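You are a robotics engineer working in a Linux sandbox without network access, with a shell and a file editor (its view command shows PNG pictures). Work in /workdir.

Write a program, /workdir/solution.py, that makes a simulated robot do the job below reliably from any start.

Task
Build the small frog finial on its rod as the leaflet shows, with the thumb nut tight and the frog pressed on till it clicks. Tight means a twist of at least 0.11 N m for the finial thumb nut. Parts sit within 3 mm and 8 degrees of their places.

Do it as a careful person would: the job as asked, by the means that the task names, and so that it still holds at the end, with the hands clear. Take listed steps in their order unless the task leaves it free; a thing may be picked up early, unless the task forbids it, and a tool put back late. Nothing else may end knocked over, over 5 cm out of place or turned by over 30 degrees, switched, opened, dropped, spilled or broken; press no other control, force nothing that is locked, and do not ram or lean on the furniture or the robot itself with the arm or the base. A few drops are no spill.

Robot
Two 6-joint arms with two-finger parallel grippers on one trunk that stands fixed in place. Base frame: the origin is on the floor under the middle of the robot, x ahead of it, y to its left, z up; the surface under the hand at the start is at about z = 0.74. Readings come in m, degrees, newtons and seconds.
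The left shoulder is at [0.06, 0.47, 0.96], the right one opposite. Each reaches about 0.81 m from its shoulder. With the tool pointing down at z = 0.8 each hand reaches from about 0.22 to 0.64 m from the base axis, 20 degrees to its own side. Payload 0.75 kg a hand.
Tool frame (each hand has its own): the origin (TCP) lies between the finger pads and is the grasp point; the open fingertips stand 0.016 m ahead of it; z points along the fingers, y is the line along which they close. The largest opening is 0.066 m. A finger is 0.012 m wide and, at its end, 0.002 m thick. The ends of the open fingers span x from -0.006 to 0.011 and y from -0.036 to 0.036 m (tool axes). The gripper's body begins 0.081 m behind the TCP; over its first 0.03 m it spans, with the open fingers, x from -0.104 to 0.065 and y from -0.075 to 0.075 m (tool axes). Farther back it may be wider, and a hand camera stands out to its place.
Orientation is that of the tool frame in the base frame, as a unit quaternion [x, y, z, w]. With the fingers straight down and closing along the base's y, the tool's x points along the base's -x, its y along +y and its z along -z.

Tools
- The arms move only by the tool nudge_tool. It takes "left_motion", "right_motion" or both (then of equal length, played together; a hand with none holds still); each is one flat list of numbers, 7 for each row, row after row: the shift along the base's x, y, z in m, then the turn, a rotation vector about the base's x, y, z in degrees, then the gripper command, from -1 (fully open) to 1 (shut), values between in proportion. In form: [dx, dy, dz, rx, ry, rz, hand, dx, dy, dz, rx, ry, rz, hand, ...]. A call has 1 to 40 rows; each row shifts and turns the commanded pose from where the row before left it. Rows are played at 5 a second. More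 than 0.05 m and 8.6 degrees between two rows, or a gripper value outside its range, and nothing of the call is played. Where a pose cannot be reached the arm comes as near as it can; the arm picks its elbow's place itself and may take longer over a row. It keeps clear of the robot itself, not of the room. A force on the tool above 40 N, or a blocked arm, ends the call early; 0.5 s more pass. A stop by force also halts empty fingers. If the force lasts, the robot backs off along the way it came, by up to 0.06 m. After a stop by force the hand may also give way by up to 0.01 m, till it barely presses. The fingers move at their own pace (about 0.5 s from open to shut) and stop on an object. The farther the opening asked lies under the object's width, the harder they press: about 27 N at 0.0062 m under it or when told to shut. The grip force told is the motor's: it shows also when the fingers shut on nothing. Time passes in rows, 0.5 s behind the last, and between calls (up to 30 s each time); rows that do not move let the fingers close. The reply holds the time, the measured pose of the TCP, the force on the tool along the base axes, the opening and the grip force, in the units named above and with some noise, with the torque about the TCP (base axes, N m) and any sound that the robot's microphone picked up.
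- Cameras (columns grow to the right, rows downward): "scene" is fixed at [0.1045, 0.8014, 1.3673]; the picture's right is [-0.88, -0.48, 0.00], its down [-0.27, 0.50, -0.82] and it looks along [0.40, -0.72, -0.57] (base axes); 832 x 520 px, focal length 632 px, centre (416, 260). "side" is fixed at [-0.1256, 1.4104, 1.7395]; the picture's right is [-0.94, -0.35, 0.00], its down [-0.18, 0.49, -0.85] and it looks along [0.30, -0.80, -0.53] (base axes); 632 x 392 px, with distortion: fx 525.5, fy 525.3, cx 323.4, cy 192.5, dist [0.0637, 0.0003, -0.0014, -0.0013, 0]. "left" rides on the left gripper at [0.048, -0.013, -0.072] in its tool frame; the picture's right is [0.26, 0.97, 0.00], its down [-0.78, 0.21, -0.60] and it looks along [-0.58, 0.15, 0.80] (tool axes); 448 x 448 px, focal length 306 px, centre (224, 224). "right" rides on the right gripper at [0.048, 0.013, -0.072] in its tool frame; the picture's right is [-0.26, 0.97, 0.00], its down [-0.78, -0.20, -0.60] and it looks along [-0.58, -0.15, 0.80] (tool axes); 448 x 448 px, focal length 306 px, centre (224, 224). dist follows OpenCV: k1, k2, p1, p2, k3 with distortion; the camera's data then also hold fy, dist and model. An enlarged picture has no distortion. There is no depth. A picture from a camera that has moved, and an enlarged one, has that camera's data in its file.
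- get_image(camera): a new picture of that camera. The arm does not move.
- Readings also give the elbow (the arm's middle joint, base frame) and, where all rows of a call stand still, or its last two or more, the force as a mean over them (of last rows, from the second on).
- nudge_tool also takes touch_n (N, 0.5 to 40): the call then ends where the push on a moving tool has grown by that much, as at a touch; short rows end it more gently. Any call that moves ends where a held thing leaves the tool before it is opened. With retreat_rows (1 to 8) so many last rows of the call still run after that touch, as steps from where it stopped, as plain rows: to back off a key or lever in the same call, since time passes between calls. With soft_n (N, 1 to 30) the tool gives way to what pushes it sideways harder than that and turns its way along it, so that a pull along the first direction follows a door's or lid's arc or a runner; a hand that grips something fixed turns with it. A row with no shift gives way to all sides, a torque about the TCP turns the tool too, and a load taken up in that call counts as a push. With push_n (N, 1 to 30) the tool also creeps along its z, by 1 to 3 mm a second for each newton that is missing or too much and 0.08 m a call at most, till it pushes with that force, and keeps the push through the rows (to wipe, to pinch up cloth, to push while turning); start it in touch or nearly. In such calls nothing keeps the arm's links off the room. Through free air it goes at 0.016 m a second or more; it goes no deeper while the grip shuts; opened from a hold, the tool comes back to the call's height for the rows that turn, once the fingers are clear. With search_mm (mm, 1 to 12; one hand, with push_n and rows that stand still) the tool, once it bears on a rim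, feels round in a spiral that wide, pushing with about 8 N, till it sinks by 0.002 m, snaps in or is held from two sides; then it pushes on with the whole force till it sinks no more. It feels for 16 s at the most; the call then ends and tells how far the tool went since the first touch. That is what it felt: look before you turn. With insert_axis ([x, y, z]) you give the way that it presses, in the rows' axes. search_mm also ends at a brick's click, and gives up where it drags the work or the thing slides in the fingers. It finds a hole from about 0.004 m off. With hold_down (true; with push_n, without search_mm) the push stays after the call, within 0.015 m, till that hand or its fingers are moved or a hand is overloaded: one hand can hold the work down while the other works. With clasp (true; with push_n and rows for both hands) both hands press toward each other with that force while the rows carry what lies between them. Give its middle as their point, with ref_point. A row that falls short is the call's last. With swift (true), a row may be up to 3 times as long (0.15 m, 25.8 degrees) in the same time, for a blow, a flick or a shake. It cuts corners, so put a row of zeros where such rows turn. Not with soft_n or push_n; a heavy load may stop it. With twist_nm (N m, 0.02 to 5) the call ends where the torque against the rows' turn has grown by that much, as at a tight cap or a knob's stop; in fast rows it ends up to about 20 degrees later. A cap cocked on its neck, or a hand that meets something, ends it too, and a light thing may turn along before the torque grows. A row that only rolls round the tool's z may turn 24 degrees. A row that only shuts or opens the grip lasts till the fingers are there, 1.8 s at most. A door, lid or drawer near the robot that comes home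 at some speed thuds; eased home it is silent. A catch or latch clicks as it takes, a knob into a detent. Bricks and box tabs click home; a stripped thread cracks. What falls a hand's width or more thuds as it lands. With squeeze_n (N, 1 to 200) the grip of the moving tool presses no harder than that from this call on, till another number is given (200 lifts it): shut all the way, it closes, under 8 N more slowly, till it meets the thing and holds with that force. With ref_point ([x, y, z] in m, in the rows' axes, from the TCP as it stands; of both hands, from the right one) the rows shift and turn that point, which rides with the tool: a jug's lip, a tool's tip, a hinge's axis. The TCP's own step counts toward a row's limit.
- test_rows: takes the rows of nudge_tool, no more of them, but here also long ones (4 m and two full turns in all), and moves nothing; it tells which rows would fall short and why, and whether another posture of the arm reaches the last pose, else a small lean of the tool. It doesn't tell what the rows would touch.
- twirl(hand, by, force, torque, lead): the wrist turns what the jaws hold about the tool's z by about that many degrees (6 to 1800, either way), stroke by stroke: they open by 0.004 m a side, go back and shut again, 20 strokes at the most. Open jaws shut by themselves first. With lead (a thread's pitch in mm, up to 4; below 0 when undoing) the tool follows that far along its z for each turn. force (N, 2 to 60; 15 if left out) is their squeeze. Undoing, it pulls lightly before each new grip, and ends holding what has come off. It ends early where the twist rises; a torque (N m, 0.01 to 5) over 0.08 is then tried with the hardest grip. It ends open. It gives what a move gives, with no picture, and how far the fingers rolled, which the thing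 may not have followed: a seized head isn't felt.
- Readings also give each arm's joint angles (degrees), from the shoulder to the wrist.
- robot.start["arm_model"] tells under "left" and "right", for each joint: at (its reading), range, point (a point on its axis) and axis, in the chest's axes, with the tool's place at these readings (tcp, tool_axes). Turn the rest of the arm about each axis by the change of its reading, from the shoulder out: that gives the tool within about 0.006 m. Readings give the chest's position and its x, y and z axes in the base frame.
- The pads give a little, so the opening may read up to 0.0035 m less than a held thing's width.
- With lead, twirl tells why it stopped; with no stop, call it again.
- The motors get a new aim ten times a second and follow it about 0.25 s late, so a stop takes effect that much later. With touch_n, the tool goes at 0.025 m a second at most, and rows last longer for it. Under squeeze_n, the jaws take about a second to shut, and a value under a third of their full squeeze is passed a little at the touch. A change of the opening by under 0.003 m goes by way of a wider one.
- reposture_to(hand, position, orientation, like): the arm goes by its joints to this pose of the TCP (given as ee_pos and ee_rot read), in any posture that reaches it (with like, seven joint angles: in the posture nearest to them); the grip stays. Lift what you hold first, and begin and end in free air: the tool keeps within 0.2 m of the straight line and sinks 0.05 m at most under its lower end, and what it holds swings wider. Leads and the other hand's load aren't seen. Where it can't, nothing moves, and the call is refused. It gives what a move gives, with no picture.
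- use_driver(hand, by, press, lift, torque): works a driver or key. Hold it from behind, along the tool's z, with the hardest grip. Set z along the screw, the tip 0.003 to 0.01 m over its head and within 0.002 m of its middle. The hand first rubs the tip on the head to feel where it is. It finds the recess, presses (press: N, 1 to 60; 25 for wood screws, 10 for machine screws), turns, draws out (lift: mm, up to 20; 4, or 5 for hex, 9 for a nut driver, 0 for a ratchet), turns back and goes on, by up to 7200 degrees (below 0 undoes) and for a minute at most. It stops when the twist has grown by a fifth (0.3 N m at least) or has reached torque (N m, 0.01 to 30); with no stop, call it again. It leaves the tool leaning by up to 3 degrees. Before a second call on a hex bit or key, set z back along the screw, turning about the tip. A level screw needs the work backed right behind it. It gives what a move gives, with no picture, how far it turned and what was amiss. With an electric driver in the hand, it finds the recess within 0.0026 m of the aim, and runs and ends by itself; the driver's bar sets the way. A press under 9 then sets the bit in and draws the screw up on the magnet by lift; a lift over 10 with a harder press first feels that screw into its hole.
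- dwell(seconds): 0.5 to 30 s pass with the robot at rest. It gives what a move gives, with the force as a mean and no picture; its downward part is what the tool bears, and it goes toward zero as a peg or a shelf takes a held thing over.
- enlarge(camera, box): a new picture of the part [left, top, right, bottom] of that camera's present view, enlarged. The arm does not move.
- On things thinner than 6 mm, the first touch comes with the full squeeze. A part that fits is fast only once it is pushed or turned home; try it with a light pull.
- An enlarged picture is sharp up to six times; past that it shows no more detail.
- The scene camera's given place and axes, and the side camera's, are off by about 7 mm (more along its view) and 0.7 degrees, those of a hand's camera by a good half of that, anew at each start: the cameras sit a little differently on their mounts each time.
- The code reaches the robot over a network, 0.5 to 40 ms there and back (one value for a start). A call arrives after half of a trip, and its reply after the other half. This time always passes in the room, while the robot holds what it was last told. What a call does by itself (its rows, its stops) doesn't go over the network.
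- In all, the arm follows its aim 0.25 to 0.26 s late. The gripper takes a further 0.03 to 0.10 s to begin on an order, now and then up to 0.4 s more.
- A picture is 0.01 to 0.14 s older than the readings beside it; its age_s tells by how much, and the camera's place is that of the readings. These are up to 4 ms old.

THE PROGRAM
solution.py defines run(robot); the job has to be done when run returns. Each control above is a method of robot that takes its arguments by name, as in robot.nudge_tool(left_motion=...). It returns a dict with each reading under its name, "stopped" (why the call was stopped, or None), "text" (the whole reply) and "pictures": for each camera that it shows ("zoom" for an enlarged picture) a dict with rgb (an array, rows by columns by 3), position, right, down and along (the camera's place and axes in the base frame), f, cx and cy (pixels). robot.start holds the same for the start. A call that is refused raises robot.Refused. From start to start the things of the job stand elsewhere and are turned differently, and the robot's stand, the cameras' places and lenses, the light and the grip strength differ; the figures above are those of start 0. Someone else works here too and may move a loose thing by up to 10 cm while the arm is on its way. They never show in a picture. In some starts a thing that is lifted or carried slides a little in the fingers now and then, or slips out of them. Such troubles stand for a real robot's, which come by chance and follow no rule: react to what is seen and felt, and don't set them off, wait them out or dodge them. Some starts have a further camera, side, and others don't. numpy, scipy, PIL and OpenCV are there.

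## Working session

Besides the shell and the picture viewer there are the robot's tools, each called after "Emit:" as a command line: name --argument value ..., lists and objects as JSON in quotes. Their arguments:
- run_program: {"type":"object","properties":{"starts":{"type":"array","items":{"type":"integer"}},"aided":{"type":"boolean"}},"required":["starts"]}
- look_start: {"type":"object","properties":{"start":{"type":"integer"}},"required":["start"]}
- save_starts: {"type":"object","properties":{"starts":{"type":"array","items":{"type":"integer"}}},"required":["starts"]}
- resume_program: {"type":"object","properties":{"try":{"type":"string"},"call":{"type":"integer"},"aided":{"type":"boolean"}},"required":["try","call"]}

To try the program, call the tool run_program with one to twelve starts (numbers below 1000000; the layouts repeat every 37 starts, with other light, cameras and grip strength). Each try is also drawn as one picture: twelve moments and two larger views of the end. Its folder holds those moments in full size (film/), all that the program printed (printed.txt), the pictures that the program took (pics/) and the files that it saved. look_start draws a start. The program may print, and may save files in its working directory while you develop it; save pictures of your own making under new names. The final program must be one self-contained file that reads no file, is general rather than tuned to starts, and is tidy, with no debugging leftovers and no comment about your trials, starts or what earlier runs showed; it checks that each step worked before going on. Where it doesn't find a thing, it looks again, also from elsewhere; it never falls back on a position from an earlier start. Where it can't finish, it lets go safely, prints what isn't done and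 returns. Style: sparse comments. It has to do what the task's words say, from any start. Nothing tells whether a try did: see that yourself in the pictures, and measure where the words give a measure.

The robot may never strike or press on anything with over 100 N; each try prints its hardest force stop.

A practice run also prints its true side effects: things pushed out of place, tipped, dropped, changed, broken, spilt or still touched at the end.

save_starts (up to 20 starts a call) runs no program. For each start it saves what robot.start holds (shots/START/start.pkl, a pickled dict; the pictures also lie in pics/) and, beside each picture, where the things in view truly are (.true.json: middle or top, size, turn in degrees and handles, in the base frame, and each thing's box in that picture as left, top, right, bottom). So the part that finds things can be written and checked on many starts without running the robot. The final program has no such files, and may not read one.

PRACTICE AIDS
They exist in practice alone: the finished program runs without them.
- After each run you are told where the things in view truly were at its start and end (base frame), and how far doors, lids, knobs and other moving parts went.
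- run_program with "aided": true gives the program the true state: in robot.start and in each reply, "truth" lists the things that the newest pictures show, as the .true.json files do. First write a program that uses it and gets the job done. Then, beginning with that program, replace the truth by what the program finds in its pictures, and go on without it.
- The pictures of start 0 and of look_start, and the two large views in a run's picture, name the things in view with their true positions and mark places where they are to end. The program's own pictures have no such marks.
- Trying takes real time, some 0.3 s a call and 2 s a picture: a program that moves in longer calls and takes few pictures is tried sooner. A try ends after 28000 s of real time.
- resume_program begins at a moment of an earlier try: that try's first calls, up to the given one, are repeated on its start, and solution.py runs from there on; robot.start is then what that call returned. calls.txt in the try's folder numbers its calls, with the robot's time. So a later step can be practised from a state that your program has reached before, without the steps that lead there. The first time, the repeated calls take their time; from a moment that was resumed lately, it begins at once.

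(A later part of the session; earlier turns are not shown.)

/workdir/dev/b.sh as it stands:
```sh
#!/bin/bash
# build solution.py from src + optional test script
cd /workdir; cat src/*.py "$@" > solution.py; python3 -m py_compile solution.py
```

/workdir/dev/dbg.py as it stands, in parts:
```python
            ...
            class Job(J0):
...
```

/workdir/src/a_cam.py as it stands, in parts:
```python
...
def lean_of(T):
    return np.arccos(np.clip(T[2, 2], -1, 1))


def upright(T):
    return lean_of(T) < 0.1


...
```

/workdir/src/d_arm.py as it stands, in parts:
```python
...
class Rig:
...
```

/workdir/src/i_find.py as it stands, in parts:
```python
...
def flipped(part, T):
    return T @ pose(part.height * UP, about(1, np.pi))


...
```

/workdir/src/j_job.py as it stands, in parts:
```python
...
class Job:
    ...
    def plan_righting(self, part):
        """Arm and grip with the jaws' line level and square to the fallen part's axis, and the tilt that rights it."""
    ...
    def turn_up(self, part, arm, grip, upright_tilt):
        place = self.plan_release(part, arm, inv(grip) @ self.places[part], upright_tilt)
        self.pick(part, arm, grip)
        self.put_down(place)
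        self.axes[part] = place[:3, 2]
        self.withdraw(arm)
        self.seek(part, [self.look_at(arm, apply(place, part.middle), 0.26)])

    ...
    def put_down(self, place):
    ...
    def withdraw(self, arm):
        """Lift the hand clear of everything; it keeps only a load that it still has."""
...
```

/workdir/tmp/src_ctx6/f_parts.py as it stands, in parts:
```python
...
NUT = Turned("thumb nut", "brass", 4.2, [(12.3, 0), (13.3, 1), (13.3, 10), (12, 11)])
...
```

View /workdir/tmp/a.png

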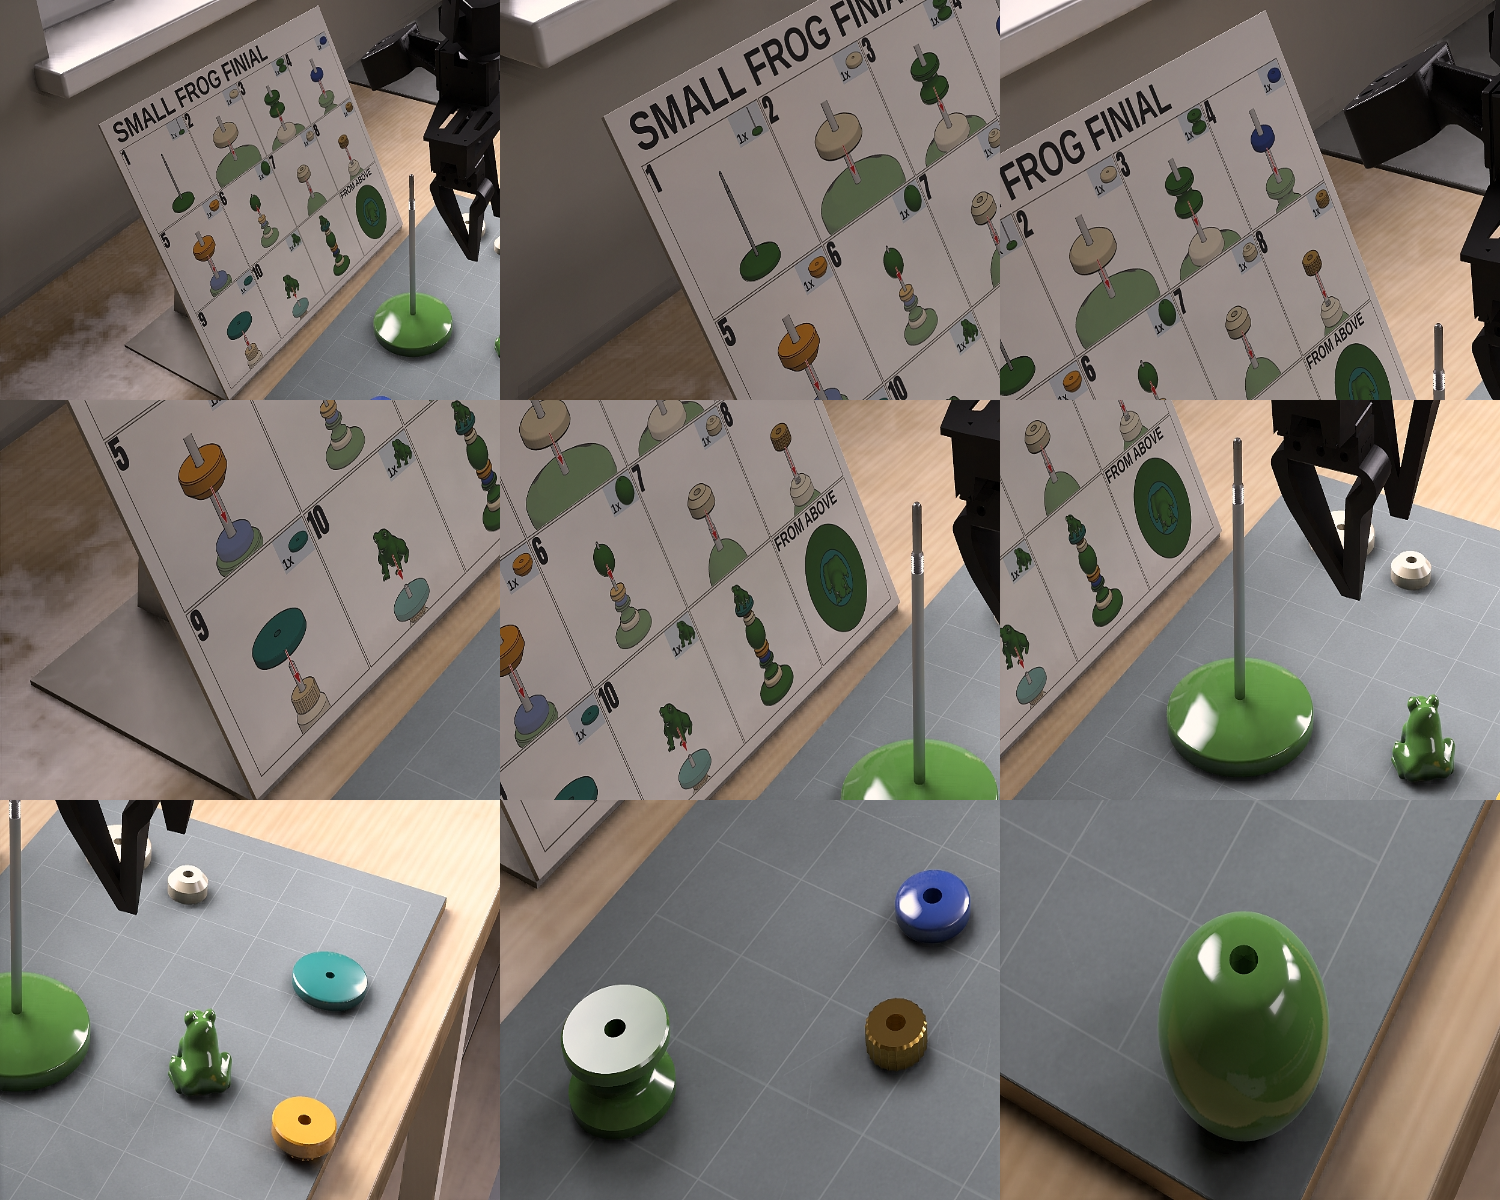

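```bash
cd /workdir && cat src/a_cam.py src/b_grid.py src/e_fingers.py; sed -n 80,140p src/f_parts.py
```

```text
import itertools

import cv2
import numpy as np
from numpy.linalg import inv, norm
from scipy.optimize import least_squares, minimize
from scipy.spatial.transform import Rotation

UP = np.array([0.0, 0.0, 1.0])
TABLE_Z, BOARD_Z = 0.74, 0.749
BOARD_HALF = np.array([0.175, 0.35])
CELL = 0.05
GRID_PHASE = np.array([0.0, 0.025])
GLARE = np.log(250 + 8)


def turn(vector):
    return cv2.Rodrigues(np.asarray(vector, float))[0]


def turn_of(matrix):
    return Rotation.from_matrix(matrix).as_rotvec()


def unit(v):
    return v / (norm(v, axis=-1, keepdims=True) + 1e-12)


def pose(position, rotation=np.eye(3)):
    T = np.eye(4)
    T[:3, :3], T[:3, 3] = rotation, position
    return T


def apply(T, points):
    return np.asarray(points) @ T[:3, :3].T + T[:3, 3]


def moved(T, x):
    return pose(T[:3, 3] + x[:3], turn(x[3:]) @ T[:3, :3])


def raised(T, height):
    return pose(T[:3, 3] + height * UP, T[:3, :3])


def difference(A, B):
    return np.r_[A[:3, 3] - B[:3, 3], turn_of(A[:3, :3] @ B[:3, :3].T)]


def yaw_of(T):
    return np.arctan2(T[1, 0], T[0, 0])


def lean_of(T):
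    return np.arccos(np.clip(T[2, 2], -1, 1))


def upright(T):
    return lean_of(T) < 0.1


def wrap(x, period):
    return (x + period / 2) % period - period / 2


def sample(image, uv):
    uv = np.asarray(uv, np.float32) - 0.5
    flat = uv.reshape(-1, 2)
    wide = np.resize(flat, (len(flat) // 1000 + 1, 1000, 2))
    out = cv2.remap(image, wide, None, cv2.INTER_LINEAR, borderMode=cv2.BORDER_REPLICATE)
    return out.reshape(-1, *image.shape[2:])[:len(flat)].reshape(uv.shape[:-1] + image.shape[2:])


class View:
    """A picture with its camera; T is the camera's pose, read at first and later corrected."""

    def __init__(self, picture):
        self.rgb = np.asarray(picture["rgb"], np.float32)
        self.logs = np.log(self.rgb + 8)
        self.soft = cv2.GaussianBlur(self.logs, (0, 0), 1.0) @ CONTRAST
        self.f = float(picture["f"])
        self.c = np.array([picture["cx"], picture["cy"]], float)
        u, _, vt = np.linalg.svd(np.array([picture[k] for k in ("right", "down", "along")], float).T)
        self.read = pose(picture["position"], u @ vt)
        self.T = self.read.copy()
        self.size = np.array(self.rgb.shape[1::-1])
        self.covers = []

    def project(self, points, T=None):
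        T = self.T if T is None else T
        p = (np.asarray(points) - T[:3, 3]) @ T[:3, :3]
        return self.c + self.f * p[..., :2] / np.maximum(p[..., 2:], 1e-4)

    def rays(self, uv, T=None):
        T = self.T if T is None else T
        xy = (np.asarray(uv, float) - self.c) / self.f
        return np.concatenate([xy, np.ones_like(xy[..., :1])], -1) @ T[:3, :3].T

    def on_level(self, uv, z, T=None):
        T = self.T if T is None else T
        d = self.rays(uv, T)
        return T[:3, 3] + d * (z - T[2, 3]) / np.minimum(d[..., 2:], -1e-3)

    def inside(self, uv, margin=0):
        return np.all((uv > margin) & (uv < self.size - margin), -1)


def tint(logs):
    return logs - logs.mean(-1, keepdims=True)


def board_colour(view):
    """Log colour of the board's grey in this picture, or None where too little of it shows."""
    uv = np.mgrid[2:view.size[0]:4, 2:view.size[1]:4].reshape(2, -1).T
    p = view.on_level(uv, BOARD_Z)
    logs = sample(view.logs, uv[np.all(np.abs(p[:, :2]) < BOARD_HALF - 0.02, 1)])
    logs = logs[(logs.mean(1) > np.log(55)) & (logs.max(1) < GLARE) & (np.ptp(logs, axis=1) < 0.55)]
    if len(logs) < 150:
        return None
    t = tint(logs[::len(logs) // 500 + 1])
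    crowd = (norm(t[:, None] - t, axis=2) < 0.04).sum(1) * np.where(t[:, 0] - t[:, 2] > 0.2, 0.1, 1)
    return np.median(logs[norm(tint(logs) - t[crowd.argmax()], axis=1) < 0.06], 0)


def ridge_points(view, margin):
    """Points and directions of thin bright lines on an even grey ground."""
    grey = cv2.GaussianBlur(view.logs.mean(2), (0, 0), 1.1)
    gy, gx = np.gradient(grey)
    gxy, gxx = np.gradient(gx)
    gyy = np.gradient(gy, axis=0)
    bend = (gxx + gyy) / 2 - np.hypot((gxx - gyy) / 2, gxy)
    angle = 0.5 * np.arctan2(-2 * gxy, gyy - gxx)
    nx, ny = np.cos(angle), np.sin(angle)
    shift = (gx * nx + gy * ny) / np.maximum(-bend, 1e-6)
    v, u = np.nonzero((bend < -0.003) & (np.abs(shift) < 0.55))
    n = np.c_[nx[v, u], ny[v, u]]
    uv = np.c_[u, v] + 0.5 + shift[v, u, None] * n
    soft = cv2.GaussianBlur(view.logs, (0, 0), 1.0)
    a, b, a2, b2 = (sample(soft, uv + k * n) for k in (3.5, -3.5, 6, -6))
    side = (a + b) / 2
    rise = sample(soft, uv).mean(1) - side.mean(1)
    uneven = np.max([np.abs(p - q).mean(1) for p, q in ((a, b), (a, a2), (b, b2))], 0)
    good = ((rise > 0.012) & (rise < 0.3) & (uneven < 0.02 + 0.5 * rise) & (side.mean(1) > np.log(45))
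            & (norm(tint(side - view.grey), axis=1) < 0.13) & view.inside(uv, 4)
            & np.all(np.abs(view.on_level(uv, BOARD_Z)[:, :2]) < BOARD_HALF + margin, 1))
    return uv[good], n[good] @ [[0, 1], [-1, 0]]


def grid_lines(view, uv, along, T, slack):
    """For each ridge point, the board axis across its line, or -1."""
    p = view.on_level(uv, BOARD_Z, T)
    d = unit(view.on_level(uv + along, BOARD_Z, T) - p)
    near = norm(p - T[:3, 3], axis=1) < 3.6 * (T[2, 3] - BOARD_Z)
    return np.where(near & (np.abs(d[:, :2]).min(1) < slack), np.abs(d[:, :2]).argmin(1), -1)


def search_grid(view, uv, along, span):
    """The camera pose near view.T under which the ridge points repeat best with the grid's pitch."""
    axis = grid_lines(view, uv, along, view.T, 0.3)
    sets = [view.rays(uv[axis == k]) for k in (0, 1)]
    sets = [s[::len(s) // 300 + 1] for s in sets]
    if min(map(len, sets)) < 15:
        return None
    steps = np.radians(np.arange(-span, span + 0.1, 1.5))
    turns = np.array([turn(w) for w in itertools.product(steps, repeat=3)]).astype(np.float32)
    heights = (view.T[2, 3] - BOARD_Z + np.arange(-3, 3.1, 0.75) * (0.002 + span / 1500)).astype(np.float32)
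    waves = []
    for k, rays in enumerate(sets):
        rays = rays.T.astype(np.float32)
        slope = turns[:, k] @ rays / np.maximum(-turns[:, 2] @ rays, 0.05)
        phase = slope[:, None] * (heights[:, None] * np.float32(2 * np.pi / CELL))
        waves.append(np.cos(phase).mean(2) + 1j * np.sin(phase).mean(2))
    i, j = np.unravel_index(np.argmax(np.abs(waves[0]) + np.abs(waves[1])), waves[0].shape)
    T = pose(view.T[:3, 3], turns[i] @ view.T[:3, :3])
    T[2, 3] = BOARD_Z + heights[j]
    for k in (0, 1):
        T[k, 3] += wrap(GRID_PHASE[k] - np.angle(waves[k][i, j]) * CELL / (2 * np.pi) - T[k, 3], CELL)
    return T


def fit_grid(view, span):
    """The camera's pose over the board's printed grid, with its 6 x 6 information; None if unclear."""
    uv, along = ridge_points(view, 0.15 if span > 3 else 0.0)
    T = search_grid(view, uv, along, span) if len(uv) > 60 else None
    if T is None:
        return None
    prior = np.diag(1 / np.r_[[0.01] * 3, [0.05] * 3] ** 2)
    for scale in (5, 4, 3, 2, 1.5, 1, 0.7, 0.6, 0.5, 0.5):
        axis = grid_lines(view, uv, along, T, 0.25)
        q, k = uv[axis >= 0], axis[axis >= 0]
        row = np.arange(len(q))
        if len(q) < 40:
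            return None

        def across(points, camera):
            return view.on_level(points, BOARD_Z, camera)[row, k] - GRID_PHASE[k]

        x = across(q, T)
        pixel = np.hypot(across(q + [1, 0], T) - x, across(q + [0, 1], T) - x) + 1e-9
        r = wrap(x, CELL) / pixel
        J = np.array([(across(q, moved(T, e)) - x) / 1e-5 / pixel for e in np.eye(6) * 1e-5]).T
        w = np.clip(1 - (r / (2.5 * scale)) ** 2, 0, 1) ** 2
        info = J.T @ (J * w[:, None])
        T = moved(T, -np.linalg.solve(info + prior, J.T @ (w * r)))
    lines = [np.unique(np.round(x[(w > 0.5) & (k == a)] / CELL), return_counts=True)[1] for a in (0, 1)]
    counts = [int((n >= 15).sum()) for n in lines]
    if min(counts) < 2 or sum(counts) < 5 or w.mean() < 0.55:
        return None
    T[:2, 3] = view.T[:2, 3] + wrap(T[:2, 3] - view.T[:2, 3], CELL)
    return T, info


TIP = np.array([0.0032, 0.0, 0.0146])


def finger_corners(gap, side, back):
    """Section of a finger, so far behind its tip: inner near, inner far, outer far, outer near corner."""
    near, far = 0.005 + 0.186 * back, -0.005 - 0.361 * back
    inner, outer = gap / 2 - 0.0002 + 0.1 * back, gap / 2 + 0.0016 + 0.466 * back
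    return TIP + [[x, side * y, -back] for x, y in ((near, inner), (far, inner), (far, outer), (near, outer))]


def calibrate_fingers(arm, views):
    """Place the hand's camera against its open fingers, which stay dark while the ground behind them changes."""
    view = views[0]
    image = cv2.GaussianBlur(np.mean([v.rgb.mean(2) for v in views], 0), (0, 0), 0.6)
    starts, ends, middles = [], [], []
    for side in (1, -1):
        tip, back = finger_corners(view.gap, side, 0), finger_corners(view.gap, side, 0.03)
        for a, b, n in ((tip[0], tip[1], 12), (tip[1], back[1], 24), (tip[3], back[3], 24)):
            t = np.linspace(0.1, 0.9, n)[:, None]
            starts += [a + t * (b - a)]
            ends += [a + (t + 0.01) * (b - a)]
            middles += [np.tile((tip.mean(0) + back.mean(0)) / 2, (n, 1))]
    starts, ends, middles = map(np.vstack, (starts, ends, middles))
    first = pose(arm.mount[:3, 3], turn(arm.errors[15:]) @ arm.mount[:3, :3])
    uv = view.project(starts, first)
    normal = unit(view.project(ends, first) - uv) @ [[0, 1], [-1, 0]]
    normal *= np.sign(((uv - view.project(middles, first)) * normal).sum(1))[:, None]
    shifts = np.mgrid[-11:12, -11:12, -11:12].reshape(3, -1).T * 0.001
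    uv = view.project(starts[::3] - shifts[:, None], first)
    contrast = np.log(sample(image, uv + 3 * normal[::3]) + 8) - np.log(sample(image, uv - 3 * normal[::3]) + 8)
    x = np.r_[shifts[np.minimum(contrast, 0.7).mean(1).argmax()], 0, 0, 0]
    for reach in (5, 3, 2):
        uv, steps = view.project(starts, moved(first, x)), np.arange(-reach, reach + 0.01, 0.1)
        at = uv[:, None] + steps[:, None] * normal[:, None]
        slope = sample(image, at + 0.7 * normal[:, None]) - sample(image, at - 0.7 * normal[:, None])
        edge = uv + steps[slope.argmax(1), None] * normal
        fit = least_squares(lambda x: np.r_[((view.project(starts, moved(first, x)) - edge) * normal).sum(1), x[3:] / 0.005],
                            x, loss="soft_l1", f_scale=0.3, x_scale=[0.001] * 3 + [0.01] * 3)
        x = fit.x
    if np.percentile(np.abs(fit.fun), 80) > 0.8:
        return False
    arm.eye = moved(first, x)
    return True

    def edges(self, T, view):
        return tuple(np.vstack(column) for column in zip(self.outline(T, view), self.rim(T, view)))


class Figure:
    """A mirror-symmetric figure of rounded limbs, each from one ball (x, y, z, radius in mm) to another."""

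    def __init__(self, name, colour, *limbs):
        self.name, self.colour = name, colour
        half = np.vstack([np.linspace(limb[:4], limb[4:], 7) for limb in limbs]) / 1000
        balls = np.vstack([half, half * [1, -1, 1, 1]])
        self.centres, self.radii = balls[:, :3], balls[:, 3]
        spokes = unit(np.array(list(itertools.product((-1, 0, 1), repeat=3))))
        shells = np.maximum(self.centres[:, None] + self.radii[:, None, None] * spokes, [-1, -1, 0])
        self.pieces = list(shells.reshape(-1, 7, 27, 3)[:, ::6].reshape(-1, 54, 3))
        self.cloud, self.middle = np.vstack(self.pieces), np.average(self.centres, 0, self.radii ** 2)
        self.radius, self.height = norm(self.cloud[:, :2], axis=1).max(), self.cloud[:, 2].max()

    def mouth(self, T, view):
        return np.zeros((0, 3))

    def edges(self, T, view):
        camera = apply(inv(T), view.T[:3, 3])
        sight = unit(self.centres - camera)
        u = unit(np.cross(sight, [0.3, 0.5, 0.1]))
        out = u[:, None] * np.cos(ANGLES[::3, None]) + np.cross(sight, u)[:, None] * np.sin(ANGLES[::3, None])
        points = (self.centres[:, None] + self.radii[:, None, None] * out).reshape(-1, 3)
        gap = norm(self.centres - camera, axis=1) ** 2 - (unit(points - camera) @ (self.centres - camera).T) ** 2
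        free = np.all(gap > (self.radii - 0.00005) ** 2, 1) & (points[:, 2] > 0)
        points, out = points[free], out.reshape(-1, 3)[free]
        uv = view.project(apply(T, points))
        kept = np.unique(np.round(uv * norm(camera) / view.f / 0.0016), axis=0, return_index=True)[1]
        return points[kept], unit(view.project(apply(T, points + 0.0002 * out)) - uv)[kept]


SPHERE = [(np.sqrt(28 ** 2 - (z - 25) ** 2), z) for z in 25 + 28 * np.sin(np.linspace(-1.104, 1.104, 17))]
PLINTH = Turned("plinth disc", "cream", 4.5, [(28, 0), (29, 1), (29, 8.4), (27.6, 9.8), (24.3, 12)])
SPOOL = Turned("waisted spool", "green", 4.5, [(22, 0), (23, 1), (23, 5), (14.5, 11)],
               [(13.2, 11), (13.2, 19)], [(14.5, 19), (23, 25), (23, 29), (22, 30)])
BEAD = Turned("bead ring", "blue", 4.5, [(14, 0), (17, 1.7), (18, 3.3), (18, 6.7), (17, 8.3), (14, 10)])
CUP = Turned("flared cup", "orange", 4.5, [(15, 0), (22, 7), (22, 15), (21, 16)])
BALL = Turned("finial ball", "green", 4.5, SPHERE)
COLLAR = Turned("neck collar", "cream", 4.5, [(16, 0), (17, 1), (17, 9), (12, 14)])
NUT = Turned("thumb nut", "brass", 4.2, [(12.3, 0), (13.3, 1), (13.3, 10), (12, 11)])
PAD = Turned("lily pad", "teal", (4.25, 3.3), [(24.8, 0), (27.7, 0.8), (29, 2.6), (29, 7.5), (27.6, 9)])
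DISC = [(53, 0), (54.8, 1.8), (54.8, 11), (52.6, 12.7)]
BASE = Turned("foot", "green", 0, DISC)
FOOT = Turned("foot", "green", 0, DISC, [(4, 20), (4, 156), (3, 158)], [(3, 158), (3, 182.7), (1.7, 184.6)])
FROG = Figure("frog", "green",
              (-7.5, -0.5, 10.2, 13.0, 2.8, 0.7, 21.5, 12.2), (3.6, 0.4, 27.5, 10.7, 14.5, 0.0, 29.3, 6.5),
              (8.5, 5.0, 32.9, 4.4, 8.1, 6.9, 36.0, 4.6), (-13.8, 10.9, 7.0, 6.9, -0.9, 17.7, 10.6, 5.5),
              (-0.2, 18.3, 9.9, 3.8, -10.4, 16.6, 3.0, 4.0), (-9.5, 17.4, 2.4, 2.8, 5.2, 19.9, 1.6, 2.4),
              (7.6, 9.6, 19.1, 4.8, 13.4, 10.7, 5.5, 3.0), (13.7, 12.0, 2.0, 1.2, 20.2, 15.0, 1.5, 1.6),
              (14.5, 10.0, 2.6, 1.2, 19.9, 11.0, 1.4, 1.9), (13.7, 9.0, 2.0, 1.0, 20.4, 6.9, 1.5, 1.4),
              (-9.8, 0.0, 7.7, 10.0, -12.5, 9.2, 8.0, 7.8), (4.9, 0.4, 17.2, 9.3, 5.7, 6.1, 19.2, 7.7))
REVERSIBLE = (SPOOL, BEAD, BALL, NUT)
```

```bash
cd /workdir && cat src/g_fit.py src/i_find.py; cat tmp/t24.py
```

```text
CONTRAST = np.array([[0.35, 0.35, 0.35], [1, -1, 0], [0, -1, 1]], np.float32).T


def contour(shape, T, view):
    points, normals = shape.edges(T, view)
    seen = in_sight(view, view.project(apply(T, points)))
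    return points[seen], normals[seen]


def search_shape(shape, T, views, span):
    """The shift of T within span, along each axis, that lays the shape's contour best on edges."""
    step = 1.6 * min(norm(v.T[:3, 3] - T[:3, 3]) / v.f for v in views)
    axes = [np.linspace(-s, s, 2 * int(min(s / step, 30 if span[2] == 0 else 10)) + 1) for s in span]
    shifts = np.array(np.meshgrid(*[a - a.mean() for a in axes])).reshape(3, -1).T
    score = -0.5 * np.sum(np.square(shifts / (np.array(span) + 1e-9)), 1)
    for view in views:
        points, normals = contour(shape, T, view)
        if len(points):
            uv = view.project(apply(T, points[::2]) + shifts[:, None])
            across, along = (norm(sample(view.soft, uv + d) - sample(view.soft, uv - d), axis=2)
                             for d in (1.5 * normals[::2], 1.5 * normals[::2] @ [[0, 1], [-1, 0]]))
            score += ((across - along) / (across + along + 0.12)).sum(1)
    return pose(T[:3, 3] + shifts[score.argmax()], T[:3, :3])


def nearest_edges(view, uv, normals, reach):
    """Offset along each normal to the likeliest edge, and that edge's clearness from 0 to 1."""
    steps = np.arange(-reach - 1, reach + 1.1, 0.25)
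    profile = sample(view.rgb, uv[:, None] + steps[:, None] * normals[:, None])
    slope = norm((profile[:, 6:] - profile[:, :-6]) @ CONTRAST, axis=2) / (profile.mean((1, 2))[:, None] + 15)
    slope = cv2.GaussianBlur(slope, (7, 1), 1.5)
    low, peak, high, steps = slope[:, :-2], slope[:, 1:-1], slope[:, 2:], steps[4:-4]
    clear = np.where((peak > low) & (peak >= high), peak ** 2 / (peak ** 2 + 0.07 ** 2), 0)
    best = np.arange(len(uv)), np.argmax(clear * peak ** 0.3 * np.exp(-np.square(steps / reach)), 1)
    fine = 0.125 * (high - low)[best] / np.maximum((2 * peak - low - high)[best], 1e-6)
    return steps[best[1]] + np.clip(fine, -0.25, 0.25), clear[best]


def fit_shape(shape, T, views, spread, span=None):
    """Pose of the shape by its edges, moved from T as far as spread allows; and the share of edges met."""
    first, spread = T, np.maximum(spread, 1e-7)
    if span is not None:
        T = search_shape(shape, T, views, span)
    for reach in (4, 3, 3, 2, 2, 2):
        rows = []
        for view in views:
            points, normals = contour(shape, T, view)
            if len(points):
                uv = view.project(apply(T, points))
                J = [((view.project(apply(moved(T, e), points)) - uv) * normals).sum(1) / 1e-5 for e in np.eye(6) * 1e-5]
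                rows.append(np.column_stack([*J, *nearest_edges(view, uv, normals, reach)]))
        if sum(map(len, rows)) < 20:
            return T, 0.0
        rows = np.vstack(rows)
        J, offset, clear = rows[:, :6] * spread, rows[:, 6], rows[:, 7]
        gone, x = difference(T, first) / spread, np.zeros(6)
        for _ in range(4):
            w = clear / (1 + np.square((offset - J @ x) / (0.3 * reach))) ** 2
            x = np.linalg.solve(J.T @ (J * w[:, None]) + np.eye(6), J.T @ (w * offset) - gone)
        T = moved(T, x * spread)
    return T, float(np.mean(clear * np.exp(-np.square(offset - J @ x))))


def board_fits(views):
    """For shifts by whole cells, how well the board's grey fills its outline in these views."""
    x, y = np.mgrid[-0.32:0.321:0.01, -0.545:0.546:0.01]
    points = np.c_[x.ravel(), y.ravel(), np.full(x.size, BOARD_Z)]
    votes, looks = np.zeros(x.size), np.zeros(x.size)
    for view in views:
        uv = view.project(points)
        seen = in_sight(view, uv, 8) & (norm(points - view.T[:3, 3], axis=1) < 0.6)
        logs = sample(view.logs, uv)
        off = norm(tint(logs - view.grey), axis=1)
        votes += seen * np.where(logs.max(1) < GLARE, np.clip((0.13 - off) / 0.05, -1, 1), -0.5)
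        looks += seen
    shifts = CELL * np.array(list(itertools.product(range(-3, 4), range(-4, 5))))
    return [(np.sum((votes / np.maximum(looks, 1))[np.all(np.abs(points[:, :2] - s) < BOARD_HALF, 1)]), s) for s in shifts]


def centre_board(arms, views):
    """The grid repeats, so shift each arm's frame by the whole cells that suit its views and the other arm."""
    def merit(pair):
        first, second = (arm.errors[:2] - shift for arm, (_, shift) in zip(arms, pair))
        return sum(fit - norm(shift) for fit, shift in pair) - 50 * (norm(first - second) / 0.025) ** 2

    own = [[view for view in views if view.fixed and view.arm is arm] for arm in arms]
    for arm, seen, (_, shift) in zip(arms, own, max(itertools.product(*map(board_fits, own)), key=merit)):
        arm.errors = arm.errors - np.r_[shift, np.zeros(16)]
        for view in seen:
            view.T = pose(view.T[:3, 3] - np.r_[shift, 0], view.T[:3, :3])


HUES = {"green": (-0.32, -0.65), "blue": (-0.19, 0.59), "brass": (0.29, -0.71), "orange": (0.21, -0.73), "teal": (-0.68, -0.04)}
SPOT_GRID = np.mgrid[-0.2:0.193:0.004, -0.6:0.601:0.004].T
SPOTS = np.dstack([SPOT_GRID, ground(SPOT_GRID)]).reshape(-1, 3)


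def likeness(view, colour):
    """For each pixel, from 0 to 1, how well it has that colour when set against the board's grey."""
    logs = cv2.GaussianBlur(view.logs, (0, 0), 1.0) - view.grey
    hue, light = logs[..., [0, 2]] - logs[..., [1]], logs.mean(2)
    if colour == "cream":
        return np.clip(light / 0.3, 0, 1) * np.clip((0.25 - norm(hue - [0.05, -0.05], axis=2)) / 0.1, 0, 1)
    along = hue @ unit(np.array(HUES[colour]))
    askew = np.arccos(np.clip(along / (norm(hue, axis=2) + 1e-6), -1, 1))
    palest = 0.38 if colour in ("brass", "orange") else 0.2  # the table's wood has nearly their hue
    return np.clip((along - palest) / 0.2, 0, 1) * np.clip((0.55 - askew) / 0.25, 0, 1)


def colour_scores(part, views):
    """For each spot, how well the part's colour fills its body there and ends at its sides."""
    level = 0.7 * part.height
    body = ring(part.radius * (0.3 if part is FROG else 0.7), level)[::9]
    total, looks = np.zeros(len(SPOTS)), np.zeros(len(SPOTS))
    for view in views:
        like = likeness(view, part.colour).astype(np.float32)
        seen = sees(view, SPOTS + level * UP)
        spots = SPOTS[seen]
        aside = unit(np.cross(spots - view.T[:3, 3], UP))[:, None] * [[1], [-1]] * (part.radius + 0.005) + level * UP
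        if seen.any():
            inner, outer = (sample(like, view.project(spots[:, None] + points)).mean(1) for points in (body, aside))
            total[seen] += inner - 0.7 * outer
            looks[seen] += 1
    return cv2.GaussianBlur((total / (looks + 0.3)).reshape(SPOT_GRID.shape[:2]), (0, 0), part.radius / 0.016).ravel()


def sees(view, points):
    ahead = (points - view.T[:3, 3]) @ view.T[:3, 2]
    return (ahead > 0.05) & (norm(points - view.T[:3, 3], axis=1) < 0.55) & in_sight(view, view.project(points), 6)


def try_spot(part, spot, views):
    """The part's pose near that spot and the share of its edges met, in the views that show it best."""
    rim = spot + ring(part.radius, 0.01)[::6]
    views = sorted((view for view in views if sees(view, rim).mean() > 0.55),
                   key=lambda view: norm(view.T[:3, 3] - spot) / sees(view, rim).mean() ** 2)[:3]
    if not views:
        return pose(spot), 0.0
    spread = [0.01, 0.01, 0, 0, 0, 0.3 * (part is FROG)]
    yaws = ANGLES[::3] if part is FROG else [0]
    fits = [fit_shape(part, pose(spot, about(2, yaw)), views[:2], spread, [0.016, 0.016, 0]) for yaw in yaws]
    T = fit_shape(part, max(fits, key=lambda fit: fit[1])[0], views, spread)[0]
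    fits = sorted((fit_shape(part, T, [view], np.multiply(spread, 0.2)) for view in views), key=lambda fit: -fit[1])
    return fits[0][0], float(np.mean([share for _, share in fits[:2]]))


def likely_spots(part, views, others):
    """Up to five spots, the best first, that have the part's colour and lie away from the others' places."""
    scores, spots = colour_scores(part, views) * np.where(SPOTS[:, 2] < BOARD_Z, 0.6, 1), []
    for other, T in others.items():
        scores[norm(SPOTS - T[:3, 3], axis=1) < 0.7 * (part.radius + other.radius)] = 0
    while len(spots) < 5 and scores.max() > 0.17:
        spots.append(SPOTS[scores.argmax()])
        scores[norm(SPOTS - spots[-1], axis=1) < part.radius + 0.012] = 0
    return spots


def find_part(part, views, others):
    """Where these views show the part standing upright; or None."""
    views, best = [view for view in views if view.fixed], (None, 0.5 if part is BASE else 0.6)
    for spot in likely_spots(part, views, others):
        if best[1] < 0.64:
            best = max(best, try_spot(part, spot, views), key=lambda fit: fit[1])
    return best[0]


def resting(part, middle, R):
    """The pose of the part, turned by R, that rests on the ground with its middle over that spot."""
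    T = pose([*middle[:2], BOARD_Z], R) @ pose(-part.middle)
    return raised(T, -headroom(apply(T, part.cloud)))


def flipped(part, T):
    return T @ pose(part.height * UP, about(1, np.pi))


def colour_map(part, view):
    """For each pixel, 1 on the part's colour, -1 off it, and 0 where other things are known to be."""
    weights = np.float32(2 * likeness(view, part.colour) - 1)
    for polygon in finger_polygons(view) + view.covers:
        cv2.fillConvexPoly(weights, np.int32(np.clip(polygon, -5000, 5000)), 0)
    return weights


def overlap(part, T, view, weights):
    """How well the part's silhouette lies on its colour, and the bore's mouth on a dark spot."""
    mask = np.zeros(weights.shape, np.uint8)
    for piece in part.pieces:
        uv = view.project(apply(T, piece))
        cv2.fillConvexPoly(mask, np.int32(16 * uv[hull(uv)] - 8), 1, shift=4)
    area = 3 * np.square(part.radius * view.f / norm(view.T[:3, 3] - apply(T, part.middle)))
    score = cv2.mean(weights, mask)[0] * cv2.countNonZero(mask) / area
    uv = view.project(apply(T, part.mouth(T, view)))
    if len(uv):
        inner, outer = (np.sort(sample(view.soft, uv.mean(0) + k * (uv - uv.mean(0)))[:, 0])[8] for k in (0.6, 2))
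        score += 0.4 * (min(outer - inner, 0.5) - 0.1)
    return score


def ways_to_lie(part):
    """Orientations to try; the frog's begin with those in which it rests on level ground."""
    if part is FROG:
        ways = [(82, 0), (144, 0), (104, 66), (104, -66), (128, 156), (128, -156), (128, 180)]
        ways += itertools.product((30, 65, 100, 135), range(20, 360, 40))
    else:
        ways = [(lean, 0) for lean in range(20, 161, 10)]
    return [np.eye(3), about(1, np.pi)] + [about(2, yaw) @ about(1, lean) @ about(2, spin) for lean, spin in np.radians(ways)
                                           for yaw in ANGLES[::4 if part is FROG else 2]]


def any_pose(part, spot, views):
    """How the part lies near that spot, whichever way up; or None."""
    maps = [colour_map(part, view) for view in views]

    def score(T):
        return np.mean([overlap(part, T, view, weights) for view, weights in zip(views, maps)])

    def climb(middle, R):
        def at(x):
            return resting(part, middle[:2] + 0.005 * x[:2], turn(0.2 * x[2:]) @ R)

        start = {"initial_simplex": np.eye(6, 5) - 0.2, "maxfev": 110}
        return at(minimize(lambda x: -score(at(x)), np.zeros(5), method="Nelder-Mead", options=start).x)

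    for count in (4, 12):
        turns = sorted(ways_to_lie(part), key=lambda R: -score(resting(part, spot, R)))[:count]
        poses = [climb(spot, R) for R in turns]
        spot = apply(max(poses, key=score), part.middle)
    poses += [resting(part, spot, R) for R in turns]
    fits = [fit_shape(part, T, views, [0.003, 0.003, 0.001, 0.1, 0.1, 0.1], [0.003, 0.003, 0.002]) for T in poses]
    fits = [fit for fit in fits if 0.12 < lean_of(fit[0]) < np.pi - 0.12]
    flat = [try_spot(part, resting(part, spot, np.eye(3))[:3, 3], views)[0], resting(part, spot, about(1, np.pi))]
    fits += [fit_shape(part, T, views, [0.003, 0.003, 0, 0, 0, 0.1], [0.004, 0.004, 0]) for T in flat]
    T, share = max(fits, key=lambda fit: fit[1] + score(fit[0]) + 0.06 * upright(fit[0]))
    if share < (0.37 if part is FROG else 0.42) or score(T) < 0.15:
        return None
    return flipped(part, T) if part in REVERSIBLE and T[2, 2] < 0 else T


def countersunk(view, mouth):
    """Whether this enlarged view shows a countersink round the bore's mouth, as the parts have on their undersides."""
    centres = mouth + np.mgrid[-20:21, -20:21, :1].reshape(3, -1).T[:, None] * 0.0001
    soft = cv2.GaussianBlur(view.logs, (0, 0), 1.5)
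    inner, outer, beyond = (sample(soft, view.project(centres + ring(r, 0))) for r in (0.00545, 0.00585, 0.00625))
    step, rest = norm(inner - outer, axis=2), norm(outer - beyond, axis=2)
    return np.mean((step - rest) / (step + rest + 0.02), 1).max() > 0.53
TRUE={'plinth disc':PLINTH,'waisted spool':SPOOL,'bead ring':BEAD,'flared cup':CUP,'finial ball':BALL,'neck collar':COLLAR,'finial thumb nut':NUT,'lily pad':PAD,'weighted finial foot':FOOT,'little frog':FROG}
TR={}; NM={v:k for k,v in TRUE.items()}
_c3=Rig.call
def c3(self,control,**k):
    r=_c3(self,control,**k)
    for t in r.get('truth') or []: TR[t['name']]=t
    return r
Rig.call=c3
_seek=Job.seek
def seek2(self,part,views,axis=UP):
    _seek(self,part,views,axis); T=self.places.get(part)
    print('  seek',part.name,None if T is None else round(np.degrees(lean_of(T))),'true',TR.get(NM[part],{}).get('tilt'))
Job.seek=seek2
_so=Job.set_out
def so2(J):
    _so(J); k=int(abs(J.places[FROG][1,3])*1e4)
    es=Job.ends_swapped; Job.ends_swapped=lambda s,p,a,axis: s.places[p][:3,2]@axis<0
    chosen=[BALL,[SPOOL,BEAD][k%2]]
    for P in [NUT]+chosen:
        try:
            if not upright(J.places[P]): J.turn_up(P,*J.plan_righting(P))
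            J.places[P]=flipped(P,J.places[P])
            for _ in range(3):
                if P in J.places and not upright(J.places[P]): J.turn_up(P,*J.plan_righting(P))
        except Trouble as e:
            print(P.name,'tumble TROUBLE',e)
            for a in J.arms: J.withdraw(a)
            if J.load: J.put_down(J.picked_from)
    Job.ends_swapped=es; print('--- tumbled')
    for P in chosen:
        if P in J.places: J.seek(P,[J.look_at(min(J.arms,key=lambda a:norm(a.shoulder()-J.places[P][:3,3])),J.places[P][:3,3],.26)])
Job.set_out=so2
_seat=Job.seat
def seat2(self,part):
    _seat(self,part); print(part.name,'seated, true tilt',TR.get(NM[part],{}).get('tilt'))
Job.seat=seat2
_sc=Job.screw; NS=[0]
def sc2(self,rise):
    NS[0]+=1
    if NS[0]>1 or rise<0.003: raise RuntimeError('screw again / low %f'%rise)
    self.to_do[1:]=[]
    print('nut rise',round(rise*1e3,1),'true tilt',TR[NM[NUT]].get('tilt')); raise KeyError('test over')
Job.screw=sc2
```

```bash
cd /workdir && cat > tmp/t25.py <<'E'
TR={}
_c3=Rig.call
def c3(self,control,**k):
    r=_c3(self,control,**k)
    for t in r.get('truth') or []: TR[t['name']]=t
    if NCALL[0]>1000: raise KeyError('too long')
    return r
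Rig.call=c3
def tn(): return TR.get('finial thumb nut',{}).get('tilt')
_seek=Job.seek
def seek2(self,part,views):
    _seek(self,part,views); T=self.places.get(part)
    if part is NUT: print('  seek',NCALL[0],part.name,None if T is None else round(np.degrees(lean_of(T))),'true',tn())
Job.seek=seek2
_mount=Job.mount
def mount2(J,P):
    if P is NUT:
        try:
            if not upright(J.places[P]): J.turn_up(P,*J.plan_righting(P))
            J.places[P]=flipped(P,J.places[P])
            for _ in range(4):
                if P in J.places and not upright(J.places[P]): J.turn_up(P,*J.plan_righting(P))
        except Trouble as e:
            print(P.name,'tumble TROUBLE',e)
            for a in J.arms: J.withdraw(a)
            if J.load: J.put_down(J.picked_from)
        print('--- tumbled',NCALL[0],'true',tn())
    _mount(J,P)
Job.mount=mount2
def sc2(self,rise):
    print('nut rise',round(rise*1e3,1),'true tilt',tn()); raise KeyError('test over')
Job.screw=sc2
E
dev/b.sh dev/dbg.py tmp/t25.py
```

```text
(no output)
```

Emit:
run_program --starts '[62,61,57,39]' --aided true

```text
start 62: the program ran to its end; ended at 834 s after 420 calls; force stops 0; side effects: none; picture: runs/047_start62/film.png
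truly, at the start (base frame, m): weighted finial foot middle [0.339, -0.029, 0.841], turned -174.0 degrees; plinth disc middle [0.536, -0.049, 0.755], turned -71.0 degrees; waisted spool middle [0.447, -0.076, 0.764], turned -160.0 degrees; bead ring middle [0.456, 0.163, 0.754], turned -102.0 degrees; flared cup middle [0.374, -0.242, 0.757], turned -137.0 degrees; finial ball middle [0.551, 0.079, 0.774], turned 52.0 degrees; neck collar middle [0.378, 0.194, 0.756], turned -162.0 degrees; lily pad middle [0.541, 0.254, 0.753], turned -107.0 degrees; finial thumb nut middle [0.335, 0.068, 0.754], turned 82.0 degrees; little frog middle [0.289, -0.236, 0.768], turned 94.0 degrees; finial project board middle [0.42, 0.015, 0.744], turned -90.0 degrees
truly, at the end (base frame, m): weighted finial foot middle [0.339, -0.029, 0.841], turned -174.0 degrees; plinth disc middle [0.34, -0.029, 0.775], turned -54.0 degrees; waisted spool middle [0.339, -0.029, 0.796], turned -148.0 degrees; bead ring middle [0.339, -0.029, 0.816], turned -125.0 degrees; flared cup middle [0.339, -0.028, 0.829], turned -120.0 degrees; finial ball middle [0.339, -0.028, 0.862], turned 29.0 degrees; neck collar middle [0.34, -0.029, 0.894], turned 179.0 degrees; lily pad middle [0.541, 0.254, 0.753], turned -107.0 degrees; finial thumb nut middle [0.339, -0.029, 0.914], turned 157.0 degrees; little frog middle [0.289, -0.236, 0.768], turned 94.0 degrees; finial project board middle [0.42, 0.015, 0.744], turned -90.0 degrees
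  seek 181 thumb nut 90 true 90
  seek 206 thumb nut 0 true 180
--- tumbled 206 true 180
  seek 249 thumb nut 0 true 180
Attempt 1 with the thumb nut: the thumb nut is upside down.
  seek 272 thumb nut 180 true 180
  seek 295 thumb nut 0 true 0
nut rise 7.2 true tilt 0
Traceback (most recent call last):
  File "solution.py", line 1736, in run
    _run(robot)
    ~~~~^^^^^^^
  File "solution.py", line 1630, in run
    stage()
    ~~~~~^^
  File "solution.py", line 1614, in build
    self.mount(self.to_do[0])
    ~~~~~~~~~~^^^^^^^^^^^^^^^
  File "solution.py", line 1767, in mount2
    _mount(J,P)
    ~~~~~~^^^^^
  File "solution.py", line 1699, in g
    try: r=f(self,*a)
           ~^^^^^^^^^
  File "solution.py", line 1587, in mount
    return self.seat(part)
           ~~~~~~~~~^^^^^^
  File "solution.py", line 1541, in seat
    self.screw(self.rise_on_thread())
    ~~~~~~~~~~^^^^^^^^^^^^^^^^^^^^^^^
  File "solution.py", line 1770, in sc2
    print('nut rise',round(rise*1e3,1),'true tilt',tn()); raise KeyError('test over')
                                                          ^^^^^^^^^^^^^^^^^^^^^^^^^^^
KeyError: 'test over'
calls 314 time 834.1 cpu 88 real 956

start 61: the program ran to its end; ended at 2109 s after 670 calls; force stops 0; side effects: none; picture: runs/047_start61/film.png
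truly, at the start (base frame, m): weighted finial foot middle [0.554, -0.189, 0.841], turned -42.0 degrees; plinth disc middle [0.351, -0.415, 0.755], turned -70.0 degrees; waisted spool middle [0.419, 0.094, 0.764], turned -67.0 degrees; bead ring middle [0.3, -0.119, 0.754], turned -23.0 degrees; flared cup middle [0.571, -0.375, 0.757], turned -171.0 degrees; finial ball middle [0.326, 0.136, 0.774], turned 109.0 degrees; neck collar middle [0.491, 0.039, 0.756], turned -96.0 degrees; lily pad middle [0.521, 0.127, 0.753], turned 32.0 degrees; finial thumb nut middle [0.412, 0.173, 0.754], turned 69.0 degrees; little frog middle [0.447, -0.372, 0.768], turned 46.0 degrees; finial project board middle [0.46, -0.141, 0.744], turned -91.0 degrees; finial leaflet middle [0.771, -0.17, 0.873], turned -90.0 degrees
truly, at the end (base frame, m): weighted finial foot middle [0.554, -0.189, 0.841], turned -42.0 degrees; plinth disc middle [0.529, -0.22, 0.774], turned -4.0 degrees; waisted spool middle [0.419, 0.094, 0.764], turned -67.0 degrees; bead ring middle [0.3, -0.119, 0.754], turned -23.0 degrees; flared cup middle [0.571, -0.375, 0.757], turned -171.0 degrees; finial ball middle [0.326, 0.136, 0.774], turned 109.0 degrees; neck collar middle [0.491, 0.039, 0.756], turned -96.0 degrees; lily pad middle [0.521, 0.127, 0.753], turned 32.0 degrees; finial thumb nut middle [0.412, 0.173, 0.754], turned 69.0 degrees; little frog middle [0.447, -0.372, 0.768], turned 46.0 degrees
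Attempt 1 with the plinth disc: the right arm was stopped on its way (stopped in row 25 (right hand): the held thing left the tool; the commanded pose is now the measured one).
Attempt 2 with the plinth disc: the plinth disc is not seen on the rod.
Attempt 3 with the plinth disc: the plinth disc is not seen on the rod.
Attempt 4 with the plinth disc: the plinth disc is not seen on the rod.
Attempt 5 with the plinth disc: the plinth disc is not seen on the rod.
Attempt 6 with the plinth disc: the plinth disc is not seen on the rod.
Attempt 7 with the plinth disc: the plinth disc is not seen on the rod.
Attempt 8 with the plinth disc: the plinth disc is not seen on the rod.
Attempt 9 with the plinth disc: the plinth disc is not seen on the rod.
Gave up: the plinth disc could not be fitted.
Not done: plinth disc, waisted spool, bead ring, flared cup, finial ball, neck collar, thumb nut, lily pad, frog.
calls 398 time 2108.7 cpu 362 real 1777

start 57: the program ran to its end; ended at 996 s after 472 calls; force stops 0; side effects: none; picture: runs/047_start57/film.png
truly, at the start (base frame, m): weighted finial foot middle [0.36, -0.009, 0.841], turned 10.0 degrees; plinth disc middle [0.382, -0.254, 0.755], turned 165.0 degrees; waisted spool middle [0.57, 0.196, 0.764], turned -153.0 degrees; bead ring middle [0.597, 0.098, 0.754], turned -73.0 degrees; flared cup middle [0.569, -0.083, 0.757], turned 82.0 degrees; finial ball middle [0.573, 0.015, 0.774], turned -63.0 degrees; neck collar middle [0.497, -0.144, 0.756], turned 149.0 degrees; lily pad middle [0.392, 0.18, 0.753], turned 94.0 degrees; finial thumb nut middle [0.555, 0.272, 0.754], turned 5.0 degrees; little frog middle [0.543, -0.289, 0.768], turned 157.0 degrees; finial project board middle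 [0.47, 0.015, 0.744], turned -90.0 degrees
truly, at the end (base frame, m): weighted finial foot middle [0.36, -0.009, 0.841], turned 10.0 degrees; plinth disc middle [0.36, -0.01, 0.775], turned -170.0 degrees; waisted spool middle [0.36, -0.009, 0.796], turned 176.0 degrees; bead ring middle [0.36, -0.009, 0.816], turned -82.0 degrees; flared cup middle [0.36, -0.009, 0.829], turned 102.0 degrees; finial ball middle [0.361, -0.009, 0.862], turned -48.0 degrees; neck collar middle [0.361, -0.009, 0.894], turned 169.0 degrees; lily pad middle [0.392, 0.18, 0.753], turned 94.0 degrees; finial thumb nut middle [0.36, -0.009, 0.914], turned -68.0 degrees; little frog middle [0.544, -0.289, 0.768], turned 157.0 degrees; finial project board middle [0.47, 0.015, 0.744], turned -90.0 degrees
Attempt 1 with the finial ball: the finial ball is not seen where it was.
  seek 210 thumb nut 68 true 112
  seek 234 thumb nut 0 true 180
--- tumbled 234 true 180
  seek 279 thumb nut 0 true 180
Attempt 1 with the thumb nut: the thumb nut is upside down.
  seek 302 thumb nut 180 true 180
  seek 329 thumb nut 0 true 0
nut rise 7.3 true tilt 0
Traceback (most recent call last):
  File "solution.py", line 1736, in run
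    _run(robot)
    ~~~~^^^^^^^
  File "solution.py", line 1630, in run
    stage()
    ~~~~~^^
  File "solution.py", line 1614, in build
    self.mount(self.to_do[0])
    ~~~~~~~~~~^^^^^^^^^^^^^^^
  File "solution.py", line 1767, in mount2
    _mount(J,P)
    ~~~~~~^^^^^
  File "solution.py", line 1699, in g
    try: r=f(self,*a)
           ~^^^^^^^^^
  File "solution.py", line 1587, in mount
    return self.seat(part)
           ~~~~~~~~~^^^^^^
  File "solution.py", line 1541, in seat
    self.screw(self.rise_on_thread())
    ~~~~~~~~~~^^^^^^^^^^^^^^^^^^^^^^^
  File "solution.py", line 1770, in sc2
    print('nut rise',round(rise*1e3,1),'true tilt',tn()); raise KeyError('test over')
                                                          ^^^^^^^^^^^^^^^^^^^^^^^^^^^
KeyError: 'test over'
calls 345 time 996.4 cpu 112 real 1120

start 39: the program ran to its end; ended at 897 s after 462 calls; force stops 0; side effects: none; picture: runs/047_start39/film.png
truly, at the start (base frame, m): weighted finial foot middle [0.408, -0.09, 0.841], turned 176.0 degrees; plinth disc middle [0.469, -0.284, 0.755], turned -108.0 degrees; waisted spool middle [0.656, 0.126, 0.764], turned -136.0 degrees; bead ring middle [0.525, 0.239, 0.754], turned -98.0 degrees; flared cup middle [0.531, -0.04, 0.757], turned -100.0 degrees; finial ball middle [0.614, -0.051, 0.774], turned -145.0 degrees; neck collar middle [0.463, -0.2, 0.756], turned -87.0 degrees; lily pad middle [0.402, 0.066, 0.753], turned 13.0 degrees; finial thumb nut middle [0.527, -0.209, 0.754], turned 78.0 degrees; little frog middle [0.566, -0.318, 0.768], turned 125.0 degrees; finial project board middle [0.515, -0.032, 0.744], turned -90.0 degrees
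truly, at the end (base frame, m): weighted finial foot middle [0.409, -0.09, 0.841], turned 177.0 degrees; plinth disc middle [0.408, -0.09, 0.775], turned -70.0 degrees; waisted spool middle [0.408, -0.09, 0.796], turned -165.0 degrees; bead ring middle [0.408, -0.089, 0.816], turned -87.0 degrees; flared cup middle [0.408, -0.09, 0.829], turned -64.0 degrees; finial ball middle [0.408, -0.09, 0.862], turned -105.0 degrees; neck collar middle [0.409, -0.09, 0.894], turned 17.0 degrees; lily pad middle [0.402, 0.066, 0.753], turned 13.0 degrees; finial thumb nut middle [0.409, -0.09, 0.914], turned -68.0 degrees; little frog middle [0.566, -0.318, 0.768], turned 125.0 degrees; finial project board middle [0.515, -0.032, 0.744], turned -90.0 degrees
  seek 200 thumb nut 90 true 90
  seek 224 thumb nut 0 true 180
--- tumbled 224 true 180
  seek 283 thumb nut 0 true 180
Attempt 1 with the thumb nut: the thumb nut is upside down.
  seek 306 thumb nut 180 true 180
  seek 332 thumb nut 0 true 0
nut rise 7.4 true tilt 0
Traceback (most recent call last):
  File "solution.py", line 1736, in run
    _run(robot)
    ~~~~^^^^^^^
  File "solution.py", line 1630, in run
    stage()
    ~~~~~^^
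  File "solution.py", line 1614, in build
    self.mount(self.to_do[0])
    ~~~~~~~~~~^^^^^^^^^^^^^^^
  File "solution.py", line 1767, in mount2
    _mount(J,P)
    ~~~~~~^^^^^
  File "solution.py", line 1699, in g
    try: r=f(self,*a)
           ~^^^^^^^^^
  File "solution.py", line 1587, in mount
    return self.seat(part)
           ~~~~~~~~~^^^^^^
  File "solution.py", line 1541, in seat
    self.screw(self.rise_on_thread())
    ~~~~~~~~~~^^^^^^^^^^^^^^^^^^^^^^^
  File "solution.py", line 1770, in sc2
    print('nut rise',round(rise*1e3,1),'true tilt',tn()); raise KeyError('test over')
                                                          ^^^^^^^^^^^^^^^^^^^^^^^^^^^
KeyError: 'test over'
calls 348 time 896.5 cpu 123 real 1062
```

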